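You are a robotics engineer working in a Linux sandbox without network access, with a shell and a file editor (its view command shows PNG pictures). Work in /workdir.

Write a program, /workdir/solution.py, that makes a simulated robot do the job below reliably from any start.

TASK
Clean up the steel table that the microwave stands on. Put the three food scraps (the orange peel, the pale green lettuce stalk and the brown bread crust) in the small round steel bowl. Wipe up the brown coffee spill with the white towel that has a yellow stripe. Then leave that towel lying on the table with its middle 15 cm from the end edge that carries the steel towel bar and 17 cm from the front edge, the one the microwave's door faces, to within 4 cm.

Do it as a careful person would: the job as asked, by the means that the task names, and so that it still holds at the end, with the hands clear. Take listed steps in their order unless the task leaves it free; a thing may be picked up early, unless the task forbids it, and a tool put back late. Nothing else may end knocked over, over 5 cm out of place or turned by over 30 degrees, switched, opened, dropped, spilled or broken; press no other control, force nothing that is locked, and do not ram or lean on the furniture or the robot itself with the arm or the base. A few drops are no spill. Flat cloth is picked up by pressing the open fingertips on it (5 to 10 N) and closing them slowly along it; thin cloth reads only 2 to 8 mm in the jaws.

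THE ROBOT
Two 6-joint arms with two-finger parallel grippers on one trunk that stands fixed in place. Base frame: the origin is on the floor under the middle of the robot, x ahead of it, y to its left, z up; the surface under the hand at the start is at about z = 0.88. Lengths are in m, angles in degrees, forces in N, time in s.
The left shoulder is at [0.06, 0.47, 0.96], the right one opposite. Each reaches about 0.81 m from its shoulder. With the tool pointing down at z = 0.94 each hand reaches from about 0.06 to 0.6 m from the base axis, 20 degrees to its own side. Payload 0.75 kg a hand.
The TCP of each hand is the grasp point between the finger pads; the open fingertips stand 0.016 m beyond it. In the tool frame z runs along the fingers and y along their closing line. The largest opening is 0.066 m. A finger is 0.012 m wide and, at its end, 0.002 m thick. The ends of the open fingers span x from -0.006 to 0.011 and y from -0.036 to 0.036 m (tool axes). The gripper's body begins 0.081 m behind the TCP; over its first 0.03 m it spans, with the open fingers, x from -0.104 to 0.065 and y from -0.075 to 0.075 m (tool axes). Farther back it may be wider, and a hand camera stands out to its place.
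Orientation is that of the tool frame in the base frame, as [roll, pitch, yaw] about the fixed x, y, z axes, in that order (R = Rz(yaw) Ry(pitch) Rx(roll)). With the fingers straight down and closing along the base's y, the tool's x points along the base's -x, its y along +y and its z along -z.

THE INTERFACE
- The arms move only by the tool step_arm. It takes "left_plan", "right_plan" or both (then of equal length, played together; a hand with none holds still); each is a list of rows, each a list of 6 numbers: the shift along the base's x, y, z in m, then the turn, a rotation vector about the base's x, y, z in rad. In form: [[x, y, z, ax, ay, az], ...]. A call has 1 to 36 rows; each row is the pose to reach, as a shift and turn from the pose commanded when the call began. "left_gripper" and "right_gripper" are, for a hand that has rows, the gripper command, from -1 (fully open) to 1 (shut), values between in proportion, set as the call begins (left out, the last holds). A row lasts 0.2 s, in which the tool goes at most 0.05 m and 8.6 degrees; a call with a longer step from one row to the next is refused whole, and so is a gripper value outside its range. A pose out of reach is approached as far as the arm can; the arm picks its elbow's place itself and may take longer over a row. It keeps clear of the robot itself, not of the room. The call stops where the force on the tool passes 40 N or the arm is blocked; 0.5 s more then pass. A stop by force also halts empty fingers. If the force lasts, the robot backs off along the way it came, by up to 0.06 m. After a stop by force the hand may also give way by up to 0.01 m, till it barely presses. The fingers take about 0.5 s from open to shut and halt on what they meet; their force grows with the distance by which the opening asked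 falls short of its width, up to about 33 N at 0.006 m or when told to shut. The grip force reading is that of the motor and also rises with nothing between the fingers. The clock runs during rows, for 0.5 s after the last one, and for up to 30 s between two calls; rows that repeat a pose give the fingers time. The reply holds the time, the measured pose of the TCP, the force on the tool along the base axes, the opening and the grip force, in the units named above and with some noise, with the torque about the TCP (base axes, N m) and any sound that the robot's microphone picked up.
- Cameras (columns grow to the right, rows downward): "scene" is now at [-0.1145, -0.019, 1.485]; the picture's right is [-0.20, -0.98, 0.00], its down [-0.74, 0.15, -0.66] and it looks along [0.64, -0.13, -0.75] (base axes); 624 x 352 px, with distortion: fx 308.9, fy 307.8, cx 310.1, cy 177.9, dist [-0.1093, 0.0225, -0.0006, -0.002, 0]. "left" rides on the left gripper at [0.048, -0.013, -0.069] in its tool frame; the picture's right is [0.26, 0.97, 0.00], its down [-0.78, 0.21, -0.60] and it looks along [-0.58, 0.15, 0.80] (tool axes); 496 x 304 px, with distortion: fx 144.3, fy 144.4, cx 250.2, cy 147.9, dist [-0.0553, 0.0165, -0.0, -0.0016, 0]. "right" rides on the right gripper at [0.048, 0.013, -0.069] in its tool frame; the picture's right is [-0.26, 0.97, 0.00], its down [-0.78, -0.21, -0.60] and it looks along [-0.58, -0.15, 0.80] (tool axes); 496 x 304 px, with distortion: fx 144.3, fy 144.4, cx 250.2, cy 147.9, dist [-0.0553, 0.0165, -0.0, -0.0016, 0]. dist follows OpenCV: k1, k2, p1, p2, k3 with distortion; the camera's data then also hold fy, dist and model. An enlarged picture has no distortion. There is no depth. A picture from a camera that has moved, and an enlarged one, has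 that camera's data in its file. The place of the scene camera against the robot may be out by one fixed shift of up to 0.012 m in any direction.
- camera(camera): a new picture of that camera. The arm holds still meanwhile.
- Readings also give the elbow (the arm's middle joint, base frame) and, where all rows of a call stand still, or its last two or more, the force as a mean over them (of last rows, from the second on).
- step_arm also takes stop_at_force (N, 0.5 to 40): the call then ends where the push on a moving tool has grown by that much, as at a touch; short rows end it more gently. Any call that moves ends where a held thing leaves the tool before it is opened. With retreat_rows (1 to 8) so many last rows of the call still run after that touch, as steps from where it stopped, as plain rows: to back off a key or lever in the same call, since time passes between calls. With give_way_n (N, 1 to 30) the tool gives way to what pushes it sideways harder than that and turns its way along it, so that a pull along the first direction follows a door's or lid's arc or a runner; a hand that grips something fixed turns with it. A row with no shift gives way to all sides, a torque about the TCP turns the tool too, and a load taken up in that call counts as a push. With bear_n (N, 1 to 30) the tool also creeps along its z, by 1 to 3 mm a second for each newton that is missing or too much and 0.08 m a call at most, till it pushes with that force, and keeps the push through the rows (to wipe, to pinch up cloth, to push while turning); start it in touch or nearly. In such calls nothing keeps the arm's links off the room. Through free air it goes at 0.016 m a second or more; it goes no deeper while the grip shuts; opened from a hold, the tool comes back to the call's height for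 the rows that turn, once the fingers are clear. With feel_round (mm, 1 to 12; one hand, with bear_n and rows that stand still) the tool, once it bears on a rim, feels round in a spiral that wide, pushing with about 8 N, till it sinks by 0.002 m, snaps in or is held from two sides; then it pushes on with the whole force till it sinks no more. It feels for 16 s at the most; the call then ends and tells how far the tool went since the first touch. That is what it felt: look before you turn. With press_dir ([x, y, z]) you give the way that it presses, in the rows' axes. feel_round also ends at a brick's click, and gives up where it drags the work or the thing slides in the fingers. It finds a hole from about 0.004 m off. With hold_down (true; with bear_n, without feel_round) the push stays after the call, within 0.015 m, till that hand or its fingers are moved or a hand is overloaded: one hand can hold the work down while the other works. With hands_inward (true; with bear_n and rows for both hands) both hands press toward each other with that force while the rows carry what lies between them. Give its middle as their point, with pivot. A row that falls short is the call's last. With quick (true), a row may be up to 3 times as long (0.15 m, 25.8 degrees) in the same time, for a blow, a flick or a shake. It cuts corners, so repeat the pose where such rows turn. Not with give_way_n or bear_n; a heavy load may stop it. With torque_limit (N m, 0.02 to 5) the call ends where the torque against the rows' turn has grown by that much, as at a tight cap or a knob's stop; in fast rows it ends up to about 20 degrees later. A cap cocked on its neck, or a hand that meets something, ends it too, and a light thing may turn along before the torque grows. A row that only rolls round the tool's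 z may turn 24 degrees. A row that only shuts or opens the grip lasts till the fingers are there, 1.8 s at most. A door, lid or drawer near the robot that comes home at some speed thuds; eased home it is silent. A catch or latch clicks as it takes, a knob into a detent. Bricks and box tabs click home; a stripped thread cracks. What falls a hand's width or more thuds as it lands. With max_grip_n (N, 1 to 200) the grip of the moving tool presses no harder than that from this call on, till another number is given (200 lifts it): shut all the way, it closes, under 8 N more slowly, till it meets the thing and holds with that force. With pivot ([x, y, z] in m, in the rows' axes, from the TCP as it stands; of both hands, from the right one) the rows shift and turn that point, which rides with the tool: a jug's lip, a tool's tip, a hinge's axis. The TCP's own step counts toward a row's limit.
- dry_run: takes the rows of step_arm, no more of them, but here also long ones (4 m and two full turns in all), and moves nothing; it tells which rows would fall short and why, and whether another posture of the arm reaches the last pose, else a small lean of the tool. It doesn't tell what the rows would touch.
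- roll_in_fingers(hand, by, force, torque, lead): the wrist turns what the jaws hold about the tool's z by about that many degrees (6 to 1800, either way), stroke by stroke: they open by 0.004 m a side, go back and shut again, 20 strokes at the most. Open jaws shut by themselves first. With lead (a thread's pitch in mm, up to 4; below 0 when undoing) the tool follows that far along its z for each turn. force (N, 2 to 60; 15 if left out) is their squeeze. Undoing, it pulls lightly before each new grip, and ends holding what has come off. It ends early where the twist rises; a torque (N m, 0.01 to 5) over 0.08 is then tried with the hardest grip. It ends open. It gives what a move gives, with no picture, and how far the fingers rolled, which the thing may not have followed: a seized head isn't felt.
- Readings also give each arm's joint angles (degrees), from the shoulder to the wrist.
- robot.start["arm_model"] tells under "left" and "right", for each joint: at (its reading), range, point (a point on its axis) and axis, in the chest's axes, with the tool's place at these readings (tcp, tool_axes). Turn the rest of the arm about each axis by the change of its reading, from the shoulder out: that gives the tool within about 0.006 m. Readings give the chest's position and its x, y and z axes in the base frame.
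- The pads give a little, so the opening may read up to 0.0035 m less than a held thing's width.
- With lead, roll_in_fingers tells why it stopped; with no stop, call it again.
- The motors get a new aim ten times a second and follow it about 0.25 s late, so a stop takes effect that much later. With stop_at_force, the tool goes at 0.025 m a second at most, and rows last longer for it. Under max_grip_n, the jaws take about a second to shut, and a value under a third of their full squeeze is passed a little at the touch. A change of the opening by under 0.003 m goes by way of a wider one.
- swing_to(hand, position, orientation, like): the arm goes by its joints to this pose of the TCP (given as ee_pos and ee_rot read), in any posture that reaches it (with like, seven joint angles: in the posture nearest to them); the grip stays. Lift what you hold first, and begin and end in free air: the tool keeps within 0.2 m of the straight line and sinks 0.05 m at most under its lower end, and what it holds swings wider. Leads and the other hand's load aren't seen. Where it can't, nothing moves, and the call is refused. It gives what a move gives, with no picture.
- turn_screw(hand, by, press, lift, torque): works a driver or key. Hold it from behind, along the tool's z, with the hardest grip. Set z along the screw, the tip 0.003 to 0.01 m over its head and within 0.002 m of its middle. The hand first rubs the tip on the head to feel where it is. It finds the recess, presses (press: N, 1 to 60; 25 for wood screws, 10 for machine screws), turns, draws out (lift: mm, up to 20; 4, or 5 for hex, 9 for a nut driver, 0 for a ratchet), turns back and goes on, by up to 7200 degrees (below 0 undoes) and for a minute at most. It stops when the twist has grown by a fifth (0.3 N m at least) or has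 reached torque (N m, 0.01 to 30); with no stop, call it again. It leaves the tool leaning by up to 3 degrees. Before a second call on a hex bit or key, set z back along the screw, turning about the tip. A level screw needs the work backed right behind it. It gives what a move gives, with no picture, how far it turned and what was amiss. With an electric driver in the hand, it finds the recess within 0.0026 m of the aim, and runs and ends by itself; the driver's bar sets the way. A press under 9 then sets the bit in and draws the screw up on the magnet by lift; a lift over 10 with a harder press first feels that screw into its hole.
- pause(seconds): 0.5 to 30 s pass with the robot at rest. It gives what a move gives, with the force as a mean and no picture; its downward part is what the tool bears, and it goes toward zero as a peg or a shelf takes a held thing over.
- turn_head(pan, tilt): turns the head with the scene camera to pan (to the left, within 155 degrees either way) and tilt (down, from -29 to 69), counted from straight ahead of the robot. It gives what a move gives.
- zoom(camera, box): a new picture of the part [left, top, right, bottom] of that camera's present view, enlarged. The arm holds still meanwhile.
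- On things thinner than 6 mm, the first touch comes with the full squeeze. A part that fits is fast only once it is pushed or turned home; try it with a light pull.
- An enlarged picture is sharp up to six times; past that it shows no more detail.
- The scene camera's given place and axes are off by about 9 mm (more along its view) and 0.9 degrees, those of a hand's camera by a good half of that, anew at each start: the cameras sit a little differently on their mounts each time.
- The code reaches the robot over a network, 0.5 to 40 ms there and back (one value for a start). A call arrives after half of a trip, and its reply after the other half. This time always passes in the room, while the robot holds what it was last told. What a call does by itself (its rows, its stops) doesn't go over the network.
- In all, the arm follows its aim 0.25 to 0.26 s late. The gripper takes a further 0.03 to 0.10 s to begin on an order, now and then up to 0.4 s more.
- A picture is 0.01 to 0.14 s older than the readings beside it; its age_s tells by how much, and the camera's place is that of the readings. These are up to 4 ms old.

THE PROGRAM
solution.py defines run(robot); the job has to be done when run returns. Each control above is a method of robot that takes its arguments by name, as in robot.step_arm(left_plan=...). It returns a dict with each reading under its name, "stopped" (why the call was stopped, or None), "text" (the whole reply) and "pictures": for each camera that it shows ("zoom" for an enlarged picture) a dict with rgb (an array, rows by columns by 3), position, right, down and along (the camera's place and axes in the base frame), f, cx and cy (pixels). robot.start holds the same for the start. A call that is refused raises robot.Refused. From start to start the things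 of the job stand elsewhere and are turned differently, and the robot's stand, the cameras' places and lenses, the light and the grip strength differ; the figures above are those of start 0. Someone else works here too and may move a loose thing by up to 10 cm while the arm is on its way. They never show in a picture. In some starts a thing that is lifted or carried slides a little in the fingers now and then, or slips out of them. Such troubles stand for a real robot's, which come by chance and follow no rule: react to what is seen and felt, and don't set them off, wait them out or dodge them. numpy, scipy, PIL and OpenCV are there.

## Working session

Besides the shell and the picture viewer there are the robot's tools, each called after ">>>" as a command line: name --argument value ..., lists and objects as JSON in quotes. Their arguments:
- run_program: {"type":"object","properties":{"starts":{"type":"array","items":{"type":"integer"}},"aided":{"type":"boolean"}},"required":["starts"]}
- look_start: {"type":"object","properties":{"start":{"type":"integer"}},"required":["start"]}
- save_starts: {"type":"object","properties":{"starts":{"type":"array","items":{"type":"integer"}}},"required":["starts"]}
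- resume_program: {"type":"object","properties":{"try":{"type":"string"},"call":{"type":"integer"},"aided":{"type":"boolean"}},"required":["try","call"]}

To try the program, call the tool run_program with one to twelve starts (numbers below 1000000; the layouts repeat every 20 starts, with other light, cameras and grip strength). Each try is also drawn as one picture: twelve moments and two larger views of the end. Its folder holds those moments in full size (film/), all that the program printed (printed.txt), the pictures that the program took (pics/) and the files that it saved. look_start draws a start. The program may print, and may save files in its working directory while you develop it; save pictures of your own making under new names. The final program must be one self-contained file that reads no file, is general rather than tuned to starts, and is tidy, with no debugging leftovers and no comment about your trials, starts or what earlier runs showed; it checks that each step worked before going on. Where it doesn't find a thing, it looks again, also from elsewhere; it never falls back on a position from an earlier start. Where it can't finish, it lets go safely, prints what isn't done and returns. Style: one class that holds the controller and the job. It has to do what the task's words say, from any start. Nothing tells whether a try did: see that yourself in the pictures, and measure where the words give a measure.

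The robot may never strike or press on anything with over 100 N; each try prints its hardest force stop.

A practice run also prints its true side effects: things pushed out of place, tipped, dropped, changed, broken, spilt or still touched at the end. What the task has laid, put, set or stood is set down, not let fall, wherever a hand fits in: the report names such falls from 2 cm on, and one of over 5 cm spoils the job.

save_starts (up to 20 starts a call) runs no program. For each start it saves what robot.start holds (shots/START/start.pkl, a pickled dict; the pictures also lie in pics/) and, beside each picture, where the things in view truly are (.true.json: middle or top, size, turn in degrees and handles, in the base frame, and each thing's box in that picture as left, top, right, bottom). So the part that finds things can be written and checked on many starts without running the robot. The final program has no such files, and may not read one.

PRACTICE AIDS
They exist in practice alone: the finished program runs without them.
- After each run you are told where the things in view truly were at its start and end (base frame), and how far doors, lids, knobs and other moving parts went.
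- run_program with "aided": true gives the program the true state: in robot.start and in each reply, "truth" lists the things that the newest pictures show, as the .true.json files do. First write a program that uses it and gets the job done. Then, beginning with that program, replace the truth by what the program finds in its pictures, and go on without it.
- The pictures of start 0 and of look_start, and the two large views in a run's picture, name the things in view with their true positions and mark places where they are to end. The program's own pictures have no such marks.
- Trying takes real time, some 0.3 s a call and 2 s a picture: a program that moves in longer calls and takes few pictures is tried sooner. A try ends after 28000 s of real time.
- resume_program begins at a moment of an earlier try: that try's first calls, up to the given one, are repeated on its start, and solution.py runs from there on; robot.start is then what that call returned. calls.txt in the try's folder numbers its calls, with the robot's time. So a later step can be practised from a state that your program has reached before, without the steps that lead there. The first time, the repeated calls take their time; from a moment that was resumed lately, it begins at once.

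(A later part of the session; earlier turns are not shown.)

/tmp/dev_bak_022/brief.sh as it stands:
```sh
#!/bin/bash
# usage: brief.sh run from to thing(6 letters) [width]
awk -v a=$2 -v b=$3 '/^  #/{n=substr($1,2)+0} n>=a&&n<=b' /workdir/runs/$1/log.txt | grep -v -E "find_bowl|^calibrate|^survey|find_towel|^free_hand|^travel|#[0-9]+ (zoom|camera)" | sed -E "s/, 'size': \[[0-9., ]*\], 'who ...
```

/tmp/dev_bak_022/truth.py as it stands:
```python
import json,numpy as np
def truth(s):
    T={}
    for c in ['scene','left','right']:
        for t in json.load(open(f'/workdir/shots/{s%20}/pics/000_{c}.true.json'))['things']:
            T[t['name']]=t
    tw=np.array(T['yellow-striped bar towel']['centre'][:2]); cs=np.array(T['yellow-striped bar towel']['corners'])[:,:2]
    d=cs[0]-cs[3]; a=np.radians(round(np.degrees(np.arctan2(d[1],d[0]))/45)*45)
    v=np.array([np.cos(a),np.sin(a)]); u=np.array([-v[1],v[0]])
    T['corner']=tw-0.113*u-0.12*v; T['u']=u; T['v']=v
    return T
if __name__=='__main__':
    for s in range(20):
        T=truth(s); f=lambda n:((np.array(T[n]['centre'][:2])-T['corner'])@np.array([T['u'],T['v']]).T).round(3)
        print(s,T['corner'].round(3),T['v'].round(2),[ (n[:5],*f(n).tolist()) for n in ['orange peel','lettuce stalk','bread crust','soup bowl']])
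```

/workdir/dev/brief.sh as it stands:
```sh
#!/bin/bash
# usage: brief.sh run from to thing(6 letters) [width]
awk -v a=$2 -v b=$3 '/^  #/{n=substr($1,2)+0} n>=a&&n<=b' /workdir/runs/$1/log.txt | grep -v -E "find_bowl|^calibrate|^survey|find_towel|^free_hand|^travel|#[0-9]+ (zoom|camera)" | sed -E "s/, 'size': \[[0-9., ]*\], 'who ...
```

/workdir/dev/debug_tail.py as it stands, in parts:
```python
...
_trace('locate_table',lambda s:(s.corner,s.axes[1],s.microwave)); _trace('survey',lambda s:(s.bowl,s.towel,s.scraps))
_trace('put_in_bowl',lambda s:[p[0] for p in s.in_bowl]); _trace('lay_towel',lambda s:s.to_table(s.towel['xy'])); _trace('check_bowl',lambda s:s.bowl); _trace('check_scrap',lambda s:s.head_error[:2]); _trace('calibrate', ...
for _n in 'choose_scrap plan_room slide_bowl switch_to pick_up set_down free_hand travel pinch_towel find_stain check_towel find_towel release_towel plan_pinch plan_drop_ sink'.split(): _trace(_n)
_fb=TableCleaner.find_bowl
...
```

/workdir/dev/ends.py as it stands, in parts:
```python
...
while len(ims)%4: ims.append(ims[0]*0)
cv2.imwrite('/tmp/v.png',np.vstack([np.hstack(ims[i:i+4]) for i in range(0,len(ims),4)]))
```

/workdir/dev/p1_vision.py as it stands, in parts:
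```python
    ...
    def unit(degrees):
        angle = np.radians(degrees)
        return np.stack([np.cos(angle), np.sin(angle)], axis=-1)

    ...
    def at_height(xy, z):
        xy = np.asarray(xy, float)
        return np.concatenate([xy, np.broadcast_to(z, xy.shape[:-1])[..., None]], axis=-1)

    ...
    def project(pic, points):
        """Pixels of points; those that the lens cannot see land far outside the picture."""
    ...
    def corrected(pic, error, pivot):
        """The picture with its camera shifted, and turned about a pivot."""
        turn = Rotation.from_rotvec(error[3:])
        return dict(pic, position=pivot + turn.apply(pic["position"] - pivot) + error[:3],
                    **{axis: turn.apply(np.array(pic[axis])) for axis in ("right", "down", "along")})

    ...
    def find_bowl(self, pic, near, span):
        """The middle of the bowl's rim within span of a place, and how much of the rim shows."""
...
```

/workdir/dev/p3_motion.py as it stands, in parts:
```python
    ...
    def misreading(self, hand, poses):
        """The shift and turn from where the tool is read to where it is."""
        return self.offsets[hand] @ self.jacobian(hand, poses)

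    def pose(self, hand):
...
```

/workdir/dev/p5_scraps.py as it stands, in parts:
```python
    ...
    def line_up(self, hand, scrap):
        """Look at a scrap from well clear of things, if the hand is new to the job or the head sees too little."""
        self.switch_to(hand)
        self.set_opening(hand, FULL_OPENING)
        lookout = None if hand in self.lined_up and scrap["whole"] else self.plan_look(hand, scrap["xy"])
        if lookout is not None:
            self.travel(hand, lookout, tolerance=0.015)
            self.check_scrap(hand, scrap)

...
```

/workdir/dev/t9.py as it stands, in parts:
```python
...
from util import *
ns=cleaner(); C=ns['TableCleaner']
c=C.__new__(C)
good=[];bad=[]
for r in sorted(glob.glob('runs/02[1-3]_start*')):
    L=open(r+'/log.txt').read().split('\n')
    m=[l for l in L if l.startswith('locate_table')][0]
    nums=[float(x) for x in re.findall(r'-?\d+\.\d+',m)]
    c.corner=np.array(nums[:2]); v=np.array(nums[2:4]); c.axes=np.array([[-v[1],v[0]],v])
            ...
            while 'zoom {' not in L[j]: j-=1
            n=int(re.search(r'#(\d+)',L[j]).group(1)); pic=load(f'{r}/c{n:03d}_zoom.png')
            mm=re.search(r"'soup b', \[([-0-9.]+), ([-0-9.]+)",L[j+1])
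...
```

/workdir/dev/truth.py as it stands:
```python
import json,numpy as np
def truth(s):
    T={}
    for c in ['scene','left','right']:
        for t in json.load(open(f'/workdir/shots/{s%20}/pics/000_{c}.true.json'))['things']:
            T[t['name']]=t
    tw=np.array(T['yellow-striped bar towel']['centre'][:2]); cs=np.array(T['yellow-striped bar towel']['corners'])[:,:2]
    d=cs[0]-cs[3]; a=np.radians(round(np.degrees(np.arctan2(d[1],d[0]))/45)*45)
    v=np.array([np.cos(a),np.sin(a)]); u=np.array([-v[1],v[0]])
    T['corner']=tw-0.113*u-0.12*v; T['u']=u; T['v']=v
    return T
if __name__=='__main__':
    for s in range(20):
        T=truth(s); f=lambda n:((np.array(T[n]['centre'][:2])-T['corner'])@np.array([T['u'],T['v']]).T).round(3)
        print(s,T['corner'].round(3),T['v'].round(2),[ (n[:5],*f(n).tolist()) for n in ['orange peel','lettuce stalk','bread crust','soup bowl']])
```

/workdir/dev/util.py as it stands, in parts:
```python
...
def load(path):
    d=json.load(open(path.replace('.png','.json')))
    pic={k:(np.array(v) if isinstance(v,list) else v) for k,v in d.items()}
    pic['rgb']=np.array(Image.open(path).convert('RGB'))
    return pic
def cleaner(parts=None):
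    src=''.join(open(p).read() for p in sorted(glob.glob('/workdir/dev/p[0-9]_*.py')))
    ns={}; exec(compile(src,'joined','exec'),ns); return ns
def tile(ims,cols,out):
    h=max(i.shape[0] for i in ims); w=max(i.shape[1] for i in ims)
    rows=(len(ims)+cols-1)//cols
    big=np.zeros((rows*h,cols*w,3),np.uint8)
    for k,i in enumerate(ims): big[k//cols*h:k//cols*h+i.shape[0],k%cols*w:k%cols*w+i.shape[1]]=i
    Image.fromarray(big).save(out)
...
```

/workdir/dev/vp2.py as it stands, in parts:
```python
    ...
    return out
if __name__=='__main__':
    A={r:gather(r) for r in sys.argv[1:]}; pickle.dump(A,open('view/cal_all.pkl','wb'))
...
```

```bash
cd /workdir; cat > dev/t11.py <<'E'
import sys,re; sys.path.insert(0,'dev')
from util import *
ns=cleaner(); C=ns['TableCleaner']
class R: pass
good=[];bad=[];ims=[]
for r in sorted(glob.glob('runs/02[1-3]_start*')):
    R.start=pickle.load(open(f"shots/{int(r.split('start')[1])%20}/start.pkl",'rb')); c=C(R)
    L=open(r+'/log.txt').read().split('\n')
    m=[l for l in L if l.startswith('locate_table')][0]
    nums=[float(x) for x in re.findall(r'-?\d+\.\d+',m)]
    c.corner=np.array(nums[:2]); v=np.array(nums[2:4]); c.axes=np.array([[-v[1],v[0]],v])
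    row=[]
    for i,l in enumerate(L):
        if l.startswith('calibrate'):
            o=eval(l[l.rindex("{'left'"):])
            for h in o: c.offsets[h]=np.radians([o[h][0],0,0,*o[h][1:]])
        if l.startswith('ABOVE'):
            hand=l.split()[1]; nums=[float(x) for x in re.findall(r'-?\d+\.\d+',l)]; pose=np.array(nums[:5]); b=np.array(nums[5:7])
            n=int(re.search(r'#(\d+)',L[i+1]).group(1)); pic=load(f'{r}/c{n:03d}_{hand}.png')
            e=c.misreading(hand,pose); pic=c.corrected(pic,e,pose[:3]-e[:3])
            p,s=c.find_bowl(pic,b,0.12); good.append(s)
            bb=[c.find_bowl(pic,p+d*c.unit(a),0.022)[1] for d in (0.04,0.07,0.1) for a in range(0,360,45)]; bad+=bb
            row.append(f"{s:.2f}{((p-b)*1e3).round().astype(int)}/{max(bb):.2f}".replace(' ',','))
            im=pic['rgb'].copy()
            for q,col in((p,(255,0,0)),(b,(0,255,0))):
                for px in c.project(pic,c.at_height(q+0.069*c.unit(np.arange(0,360,10)),0.931)): cv2.circle(im,tuple(int(x) for x in px),1,col,-1)
            ims.append(im[:,60:-60])
    print(r[5:],*row)
print(np.percentile(good,[0,5,20,50]).round(2),np.percentile(bad,[50,80,90,95,99,100]).round(2))
tile(ims[-28::2][:12],4,'/tmp/v.png')
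E
python3 dev/t11.py
```

```text
021_start120 0.49[16,10]/0.32 0.35[30,,4]/0.26 0.35[,36,-14]/0.32
021_start125 0.48[6,6]/0.29 0.58[10,16]/0.23 0.56[8,8]/0.18
021_start128 0.20[,98,-14]/0.24 0.23[104,,44]/0.22 0.31[8,4]/0.24
021_start130 0.45[110,-46]/0.53 0.34[,6,-4]/0.29 0.36[104,-36]/0.33
021_start131 0.24[80,88]/0.22 0.27[70,76]/0.26 0.27[,-16,-118]/0.24
021_start135 0.50[4,2]/0.22 0.34[12,,2]/0.26 0.41[22,18]/0.30
021_start137 0.56[12,,2]/0.25 0.50[14,,6]/0.20 0.53[20,,4]/0.21 0.75[14,,8]/0.18 0.60[8,6]/0.30
021_start138 0.31[-4,,4]/0.27 0.48[4,0]/0.27
022_start2 0.30[,20,-22]/0.21 0.32[-6,12]/0.26 0.32[12,16]/0.32 0.31[,2,22]/0.25 0.27[10,14]/0.23
022_start9 0.28[-6,,4]/0.21 0.35[-6,,8]/0.20 0.33[0,6]/0.26
023_start1 0.44[-2,,8]/0.28 0.28[62,20]/0.32 0.32[,2,12]/0.29
023_start12 0.34[-2,,0]/0.24 0.26[,8,12]/0.19 0.34[,0,18]/0.28
023_start138 0.28[-4,,4]/0.23 0.46[6,0]/0.25 0.39[70,,8]/0.25 0.28[-14,,10]/0.24
023_start158 0.31[-16,,80]/0.23 0.52[,8,-4]/0.28 0.53[0,6]/0.31
023_start178 0.26[-18,-16]/0.20 0.55[,0,-8]/0.24 0.30[-2,-2]/0.24
023_start3 0.40[10,,4]/0.25 0.44[10,,4]/0.21 0.38[-2,,8]/0.23
023_start6 0.25[,,-8,-106]/0.22 0.38[-8,-2]/0.25 0.45[-6,-4]/0.18
023_start7 0.44[6,6]/0.28 0.27[-12,,12]/0.18 0.47[8,6]/0.28 0.45[6,6]/0.25 0.39[4,4]/0.20 0.32[-8,14]/0.18
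[0.2  0.25 0.28 0.35] [0.1  0.17 0.21 0.24 0.31 0.53]
```

View /tmp/v.png

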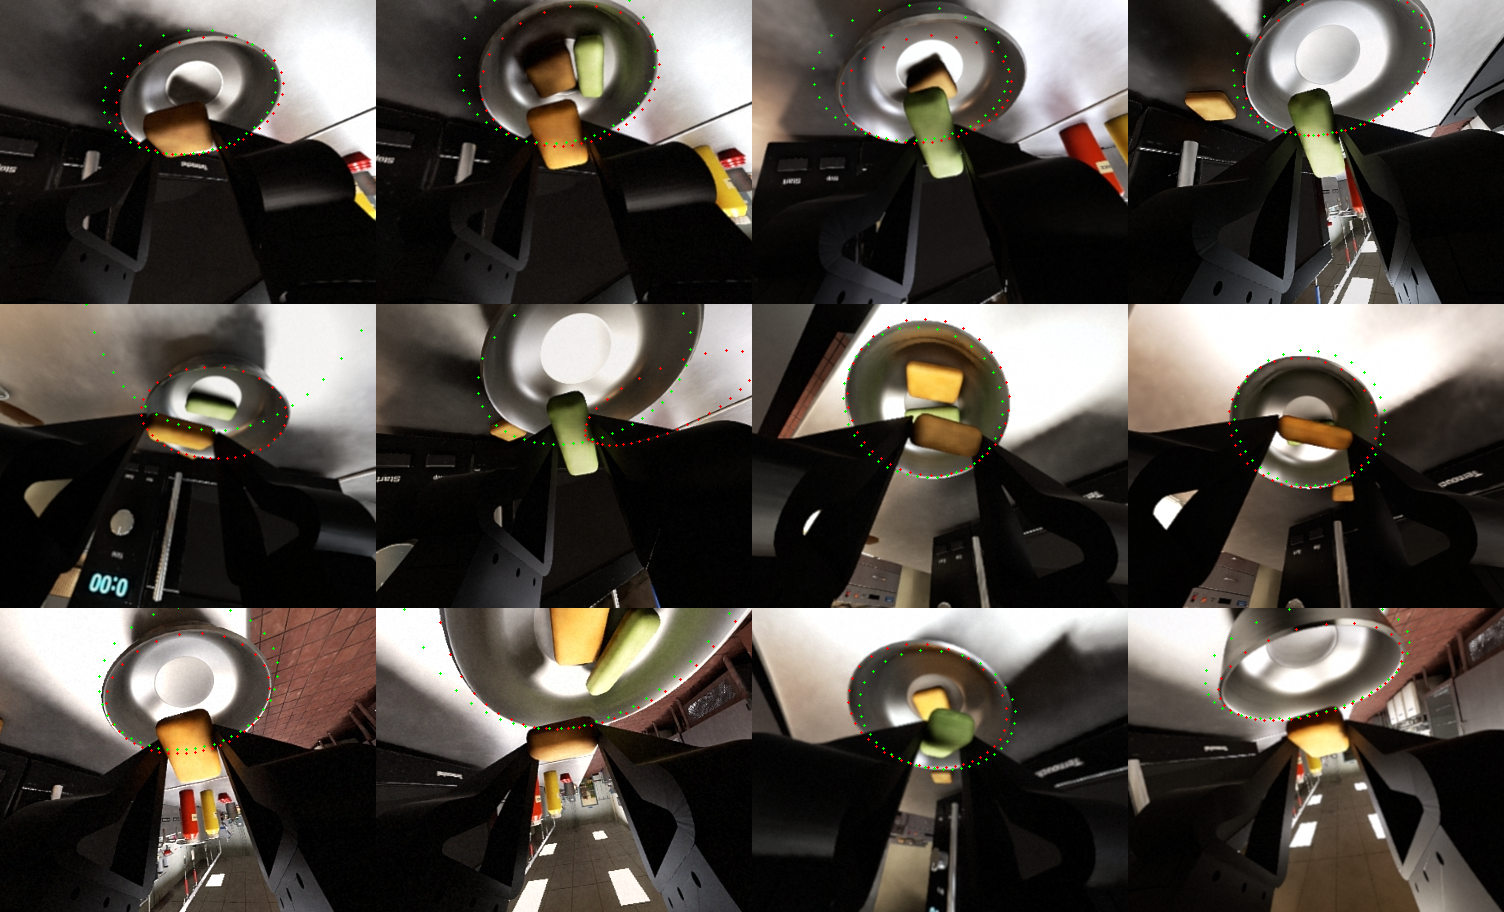

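```bash
cd /workdir; cat > dev/towel_err.py <<'E'
import sys,re; sys.path.insert(0,'dev')
from util import *
from truth import truth
for r in sorted(sum((glob.glob(f'runs/{a}_start*') for a in sys.argv[1:]),[])):
    if not os.path.exists(r+'/log.txt'): continue
    L=open(r+'/log.txt').read().split('\n'); T=truth(int(r.split('start')[1])); A=np.array([T['u'],T['v']])
    m=[l for l in L if l.startswith('locate_table')]
    if not m or not any(l.startswith('pinch_towel') for l in L): continue
    nums=[float(x) for x in re.findall(r'-?\d+\.\d+',m[0])]; corner=np.array(nums[:2]); v=np.array(nums[2:4]); axes=np.array([[-v[1],v[0]],v])
    he=np.zeros(2); row=[]; tr=None; k=0; last=None
    for l in L:
        if l.startswith('check_scrap') and 'TROUBLE' not in l: he=np.array(eval(l[l.rindex('['):]))
        if l.startswith('switch_to'): he=he+np.array(eval(l[l.rindex('['):]))
        mm=re.search(r"'yellow', \[([-0-9.]+), ([-0-9.]+), ([-0-9.]+)",l)
        if mm: tr=np.array([float(mm.group(1)),float(mm.group(2))])
        if l.startswith('pinch_towel [') : k+=1
        if l.startswith('survey'):
            mm=re.search(r"\{'xy': \[([-0-9.]+), ([-0-9.]+)\], 'turn': ([-0-9.]+), 'size': \[0.18",l)
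            if mm and tr is not None:
                p=(np.array([float(mm.group(1)),float(mm.group(2))])-corner-he)@axes.T; t=(tr-T['corner'])@A.T
                s=f"{k}: true-goal {((t-[0.15,0.17])*1e3).round().astype(int)} seen-true {((p+[0.008,0.002]-t)*1e3).round().astype(int)} a{(float(mm.group(3))-np.degrees(np.arctan2(v[1],v[0]))+45)%90-45:.0f}"
                s=re.sub(r'\[ +','[',re.sub(r' +',' ',s))
                if row and last==k: row[-1]=s
                else: row.append(s)
                last=k
    print(r[5:],' | '.join(x.split('seen-true')[1] if x.startswith('0:') else x for x in row))
E
python3 dev/towel_err.py 017 018 019 020 021 023
```

```text
017_start100  [-1 3] a0 | 1: true-goal [-19 -47] seen-true [14 34] a-9 | 2: true-goal [-9 -9] seen-true [10 31] a15 | 3: true-goal [21 -5] seen-true [12 29] a3
017_start104  [2 6] a-2 | 1: true-goal [-14 -46] seen-true [3 4] a-13 | 2: true-goal [13 -7] seen-true [4 10] a-16
017_start111  [-1 0] a8
017_start118  [1 3] a-4 | 1: true-goal [-41 -47] seen-true [1 -5] a9 | 2: true-goal [-1 9] seen-true [2 5] a11
020_start100  [0 1] a0 | 1: true-goal [-21 -37] seen-true [4 1] a-4 | 2: true-goal [3 -3] seen-true [5 15] a-3
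020_start104  [1 -1] a-2 | 1: true-goal [-24 -41] seen-true [6 -1] a-2 | 2: true-goal [9 2] seen-true [6 -3] a-4
020_start111  [-1 0] a0 | 1: true-goal [-13 -39] seen-true [-10 27] a-18 | 2: true-goal [22 -23] seen-true [2 -3] a-7 | 3: true-goal [14 1] seen-true [2 -5] a-3
020_start118  [1 -1] a-2 | 1: true-goal [-11 -38] seen-true [2 -2] a-6 | 2: true-goal [17 6] seen-true [3 -1] a-5
021_start120  [-2 -1] a0 | 1: true-goal [-21 -32] seen-true [0 -1] a2 | 2: true-goal [10 2] seen-true [3 -8] a-0
021_start125  [-3 -3] a0 | 1: true-goal [-26 -32] seen-true [-1 -3] a4 | 2: true-goal [12 13] seen-true [-2 -5] a-5
021_start128  [0 -2] a-2 | 1: true-goal [-15 -45] seen-true [-1 0] a-10 | 2: true-goal [21 -3] seen-true [-2 -2] a-4
021_start130  [0 5] a0 | 1: true-goal [-24 -36] seen-true [2 7] a-3 | 2: true-goal [7 -17] seen-true [3 8] a-8
021_start131  [0 2] a0 | 1: true-goal [-14 -34] seen-true [3 0] a-4 | 2: true-goal [14 -2] seen-true [3 2] a-9
021_start135  [-1 1] a0 | 1: true-goal [-24 -40] seen-true [1 0] a-7 | 2: true-goal [10 4] seen-true [8 -24] a-9
021_start137  [-1 -1] a-0 | 1: true-goal [-24 -37] seen-true [1 -1] a-4 | 2: true-goal [6 -3] seen-true [0 -2] a-3
021_start138  [-1 -3] a-2 | 1: true-goal [-24 -49] seen-true [1 -4] a-7 | 2: true-goal [15 4] seen-true [-1 -2] a-10
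023_start1  [0 1] a-2 | 1: true-goal [-18 -36] seen-true [5 2] a-10 | 2: true-goal [-84 -6] seen-true [17 105] a23
023_start12  [0 -3] a-2 | 1: true-goal [-26 -49] seen-true [4 -5] a-4 | 2: true-goal [7 3] seen-true [3 -5] a-11
023_start138  [0 -2] a-2 | 1: true-goal [-10 -43] seen-true [1 -4] a-7 | 2: true-goal [21 0] seen-true [-4 -37] a3 | 3: true-goal [11 32] seen-true [-3 -35] a9
023_start158  [1 -2] a-2 | 1: true-goal [-20 -40] seen-true [2 -2] a-33 | 2: true-goal [2 7] seen-true [1 1] a-5
023_start178  [0 3] a-2 | 1: true-goal [-17 -53] seen-true [0 5] a-27 | 2: true-goal [2 -6] seen-true [0 8] a-2
023_start3  [-2 1] a0 | 1: true-goal [-23 -44] seen-true [0 1] a3 | 2: true-goal [1 -3] seen-true [0 -2] a-3
023_start6  [0 1] a-2 | 1: true-goal [-10 -50] seen-true [2 -1] a-22 | 2: true-goal [-1 -2] seen-true [0 -2] a-3
023_start7  [-2 -3] a0 | 1: true-goal [-27 -33] seen-true [1 -4] a2 | 2: true-goal [-2 -8] seen-true [2 -5] a-3
```

```bash
cd /workdir; cat > dev/towel_views.py <<'E'
import sys,re; sys.path.insert(0,'dev')
from util import *
ns=cleaner(); C=ns['TableCleaner']; c=C.__new__(C)
def views(r):
    """(pinch count, zoom picture of the towel end, truth) for each survey"""
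    L=open(r+'/log.txt').read().split('\n'); k=0; out={}; zs=[]
    for i,l in enumerate(L):
        if l.startswith('pinch_towel ['): k+=1
        m=re.match(r"  #(\d+) zoom \{'camera': 'scene'",l)
        if m: zs.append((int(m.group(1)),L[i+1]))
        if l.startswith('survey') and len(zs)>=3:
            n,t=zs[-3]; mm=re.search(r"'yellow', \[([-0-9.]+), ([-0-9.]+), ([-0-9.]+)",t)
            if mm: out[k]=(f'{r}/c{n:03d}_zoom.png',np.array([float(mm.group(1)),float(mm.group(2))]))
    return out
if __name__=='__main__':
    ims=[]
    for a in sys.argv[1:]:
        r,k=a.split(':'); path,t=views('runs/'+r.replace('_','_start'))[int(k)]; pic=load(path)
        px=c.project(pic,np.r_[t,0.885]); h=int(np.linalg.norm(px-c.project(pic,np.r_[t+[0,0.17],0.885])))
        im=cv2.getRectSubPix(pic['rgb'],(2*h,int(1.6*h)),tuple(map(float,px))); im=cv2.resize(im,(375,300))
        cv2.circle(im,(187,150),3,(255,0,0),-1); cv2.putText(im,a,(5,20),0,0.6,(0,255,0),2); ims.append(im)
    tile(ims,4,'/tmp/v.png')
E
python3 dev/towel_views.py 017_100:1 017_100:2 020_111:1 020_111:2 021_135:1 021_135:2 023_138:1 023_138:2 023_7:2 023_158:1 023_3:2 023_12:2
```

```text
(no output)
```

View /tmp/v.png

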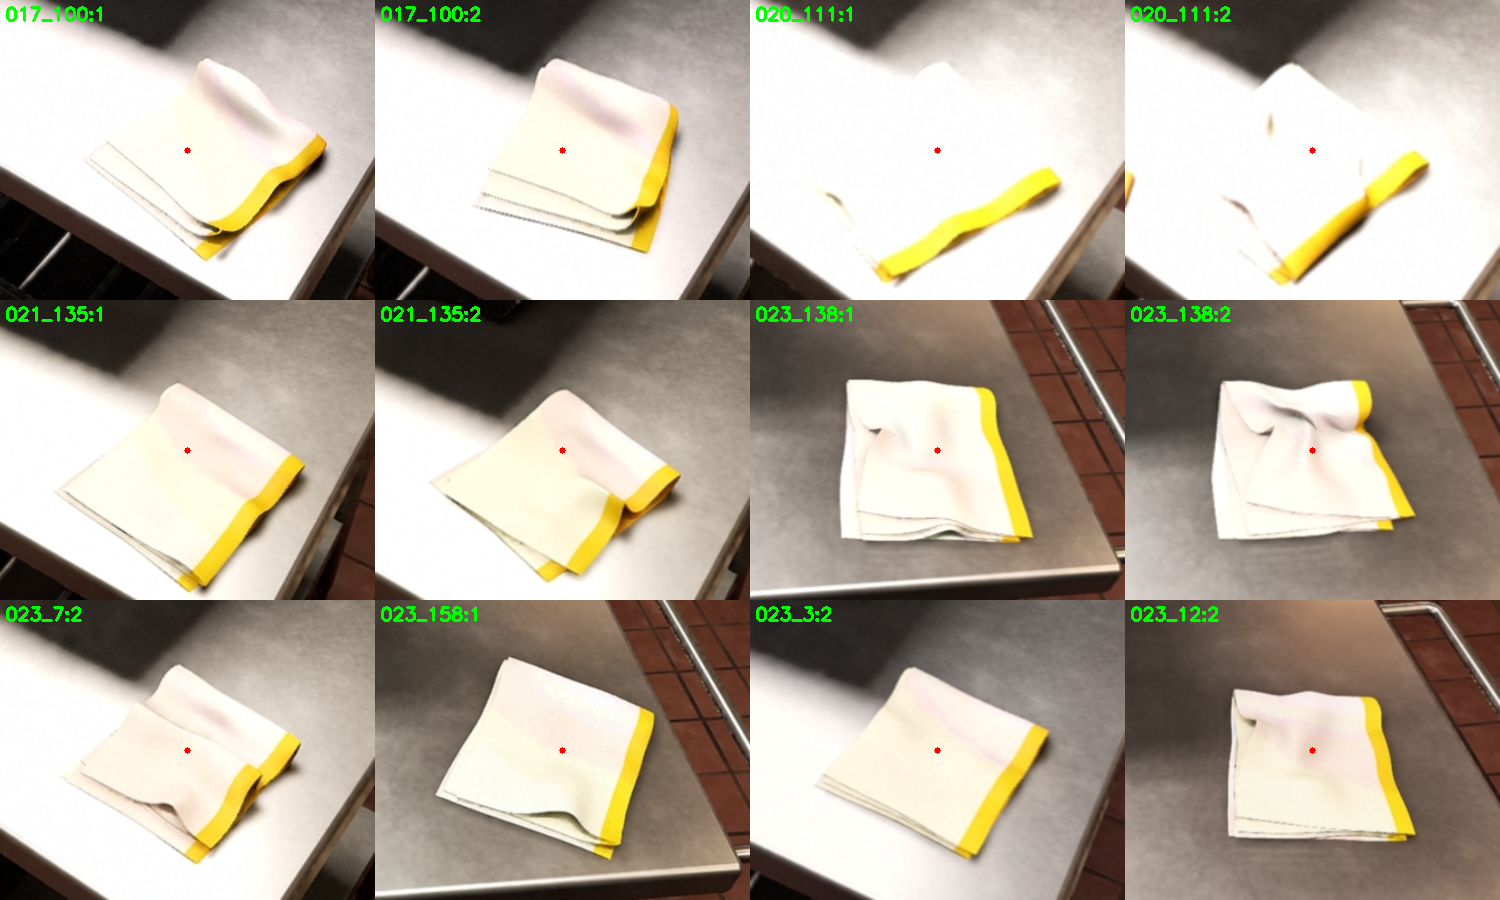

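```bash
cd /workdir; ls runs | tail -4; ls runs/025*/ runs/024*/ | head -60; cat runs/025*/printed.txt | cut -c1-200 | head -30; dev/brief.sh 023_start1 200 222 yellow 190
```

```text
023_start6
023_start7
024_start1
025_start1
runs/024_start1/:
calls.txt
film
film.png
pics
printed.txt
solution.py
x00_right.png
x00_scene.png

runs/025_start1/:
calls.txt
film
film.png
pics
printed.txt
solution.py
x00_right.png
x00_scene.png
x01_right.png
x01_scene.png
x02_right.png
x02_scene.png
x03_right.png
x03_scene.png
x04_right.png
x04_scene.png
x05_right.png
x05_scene.png
x06_right.png
x06_scene.png
0 start [([0.394, -0.365, 0.893], 0.955)]
   [0, 0, 0.05] {} [0.3965, -0.3605, 1.0148] [-0.8, 0.6, -8.7] 0.066 None
1 high [([0.39, -0.365, 0.907], 1.0)]
   [0, 0, 0] {'right_gripper': 1.0} [0.3968, -0.3603, 1.0168] [5.4, 2.5, 0.2] 0.0018 None
2 shut [([0.39, -0.357, 0.908], 1.002)]
   [0, 0, 0] {'right_gripper': -1.0} [0.3966, -0.3599, 1.0176] [2.4, 2.6, -4.8] 0.066 None
3 opened [([0.395, -0.367, 0.888], 0.93)]
   [0, 0, 0] {'right_gripper': 1.0} [0.3968, -0.3603, 1.0181] [2.8, 2.1, -5.3] 0.0 None
   [0, 0, -0.085] {} [0.3971, -0.3599, 0.9448] [2.0, 1.9, 6.9] 0.0 None
   [0, 0, 0] {'bear_n': 8, 'press_dir': [0, 0, -1]} [0.3974, -0.3601, 0.9187] [2.1, 1.6, 7.6] 0.0 None
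   [0, 0, 0] {'bear_n': 8, 'press_dir': [0, 0, -1]} [0.3997, -0.3599, 0.9026] [0.3, 0.2, 16.7] 0.0 None
4 down [([0.397, -0.366, 0.886], 0.921)]
   [0, 0, 0] {'bear_n': 8, 'press_dir': [0, 0, -1], 'right_gripper': -1.0} [0.4, -0.3584, 0.9031] [4.4, 3.2, 15.1] 0.0645 None
5 spread [([0.396, -0.368, 0.886], 0.922)]
   [0, 0, 0.13] {} [0.3959, -0.3614, 1.0134] [-0.7, 0.8, -8.8] 0.066 None
6 up [([0.394, -0.368, 0.886], 0.922)]
  #200 t326.8 r n6 d[ 54.  37. -44.]  [0.3573, -0.3782, 0.9443] [178.6, 18.5, 167.3] F [-10.5, -5.6, -2.0] w 0.066 0.0  
  #209 t339.2 r n3 d[0. 0. 0.] {'bear_n': 3} [0.3625, -0.3725, 0.9056] [178.1, 19.4, 167.2] F [2.9, 0.9, 7.6] w 0.066 0.1   (x9)
sink ['right', [0.3586, -0.3737, 0.9034, -10.5268, 16.0]] -> 0.001 
  #210 t341.7 r n10 d[0. 0. 0.] {'bear_n': 8, 'right_gripper': -1.0} [0.3646, -0.3717, 0.9036] [177.7, 20.0, 167.2] F [0.4, -0.3, 14.0] w 0.066 0.1  
  #211 t343.2 r n3 d[0. 0. 0.] {'bear_n': 8, 'right_gripper': -0.52} [0.365, -0.3711, 0.9036] [177.6, 20.2, 167.1] F [1.5, 1.2, 16.7] w 0.0501 0.1  
  #212 t345.2 r n3 d[0. 0. 0.] {'bear_n': 8, 'right_gripper': 0.0} [0.3654, -0.3706, 0.9036] [177.4, 20.2, 167.1] F [-1.8, -1.3, 12.6] w 0.0339 1.7  
  #213 t346.7 r n3 d[0. 0. 0.] {'bear_n': 8, 'right_gripper': 0.52} [0.3656, -0.3705, 0.9033] [177.2, 20.4, 167.4] F [4.7, 2.5, 15.7] w 0.0171 7.2  
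  #214 t352.6 r n3 d[0. 0. 0.] {'bear_n': 8, 'right_gripper': 1.0} [0.3656, -0.3714, 0.9028] [177.6, 20.3, 167.5] F [-4.0, -1.0, 13.8] w 0.0078 16.4  
  #215 t353.7 r n3 d[0. 0. 0.] {'bear_n': 8, 'right_gripper': 1.0} [0.3657, -0.3714, 0.9028] [177.6, 20.3, 167.5] F [-4.8, -1.4, 14.7] w 0.0075 16.7  
pinch_towel ['right', [0.3586, -0.3737, 0.9034, -10.5268, 16.0]] 
  #216 t355.0 r n4 d[35. 12. -0.] {'bear_n': 5} [0.3959, -0.3609, 0.9026] [179.5, 17.0, 177.6] F [-14.1, -4.2, 10.9] w 0.0072 15.1  
  #217 t357.8 r n5 d[0. 0. 0.] {'right_gripper': -1.0} [0.3972, -0.3602, 0.9042] [179.4, 17.3, 177.0] F [-0.5, 0.3, 0.7] w 0.0648 0.1  
  #218 t359.3 r n5 d[ 1. -0. 65.]  [0.3945, -0.3611, 0.9475] [-179.6, 15.3, 177.9] F [-0.8, 0.3, -9.2] w 0.066 0.0  
  #219 t360.4 r n3 d[-0. -0. 16.]  [0.3943, -0.3613, 0.9646] [179.8, 15.1, 177.2] F [-1.1, 0.4, -9.1] w 0.066 0.0  
release_towel ['right'] 
  #220 t366.4 r n27 d[-250. -348.  196.]  [0.1518, -0.7112, 1.1709] [-179.8, 1.0, 108.2] F [4.1, -9.3, 8.1] w 0.066 0.0  
         yellow [0.12, -0.706, 1.011], None
```

```bash
cd /workdir; python3 - <<'E'
import cv2, numpy as np
a=[cv2.resize(cv2.imread(f'runs/025_start1/x{n:02d}_scene.png'),(375,280)) for n in (0,1,3,6)]
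b=[cv2.resize(cv2.imread(f'runs/025_start1/x{n:02d}_right.png'),(375,230)) for n in (0,1,3,6)]
cv2.imwrite('/tmp/v.png',np.vstack([np.hstack(a),np.hstack(b)]))
E
cat runs/025_start1/solution.py | head -30
```

```text
import numpy as np, cv2, json
def run(robot):
    n=[0]
    def snap(tag):
        for cam,box in (('right',None),('scene',[340,110,560,300])):
            r=robot.camera(camera=cam) if box is None else robot.zoom(camera=cam,box=box)
            p=list(r['pictures'].values())[0]; cv2.imwrite(f'x{n[0]:02d}_{cam}.png',p['rgb'][...,::-1])
        print(n[0],tag,[(t['centre'],t.get('top_z')) for t in r.get('truth',[]) if 'towel' in t['name']]); n[0]+=1
    def mv(d,k=4,**kw):
        r=robot.step_arm(right_plan=[[*(np.array(d)*(i+1)/k),0,0,0] for i in range(k)],**kw); print('  ',d,kw,r['right_ee_pos'],r['right_contact_force'],r['right_grip_width'],r['stopped']); return r
    snap('start')
    mv([0,0,0.05]); snap('high')
    mv([0,0,0],3,right_gripper=1.0); snap('shut')
    mv([0,0,0],3,right_gripper=-1.0); snap('opened')
    mv([0,0,0],3,right_gripper=1.0)
    mv([0,0,-0.085],6)
    for _ in range(2): mv([0,0,0],8,bear_n=8,press_dir=[0,0,-1])
    snap('down')
    mv([0,0,0],4,bear_n=8,press_dir=[0,0,-1],right_gripper=-1.0); snap('spread')
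    mv([0,0,0.13],8); snap('up')
```

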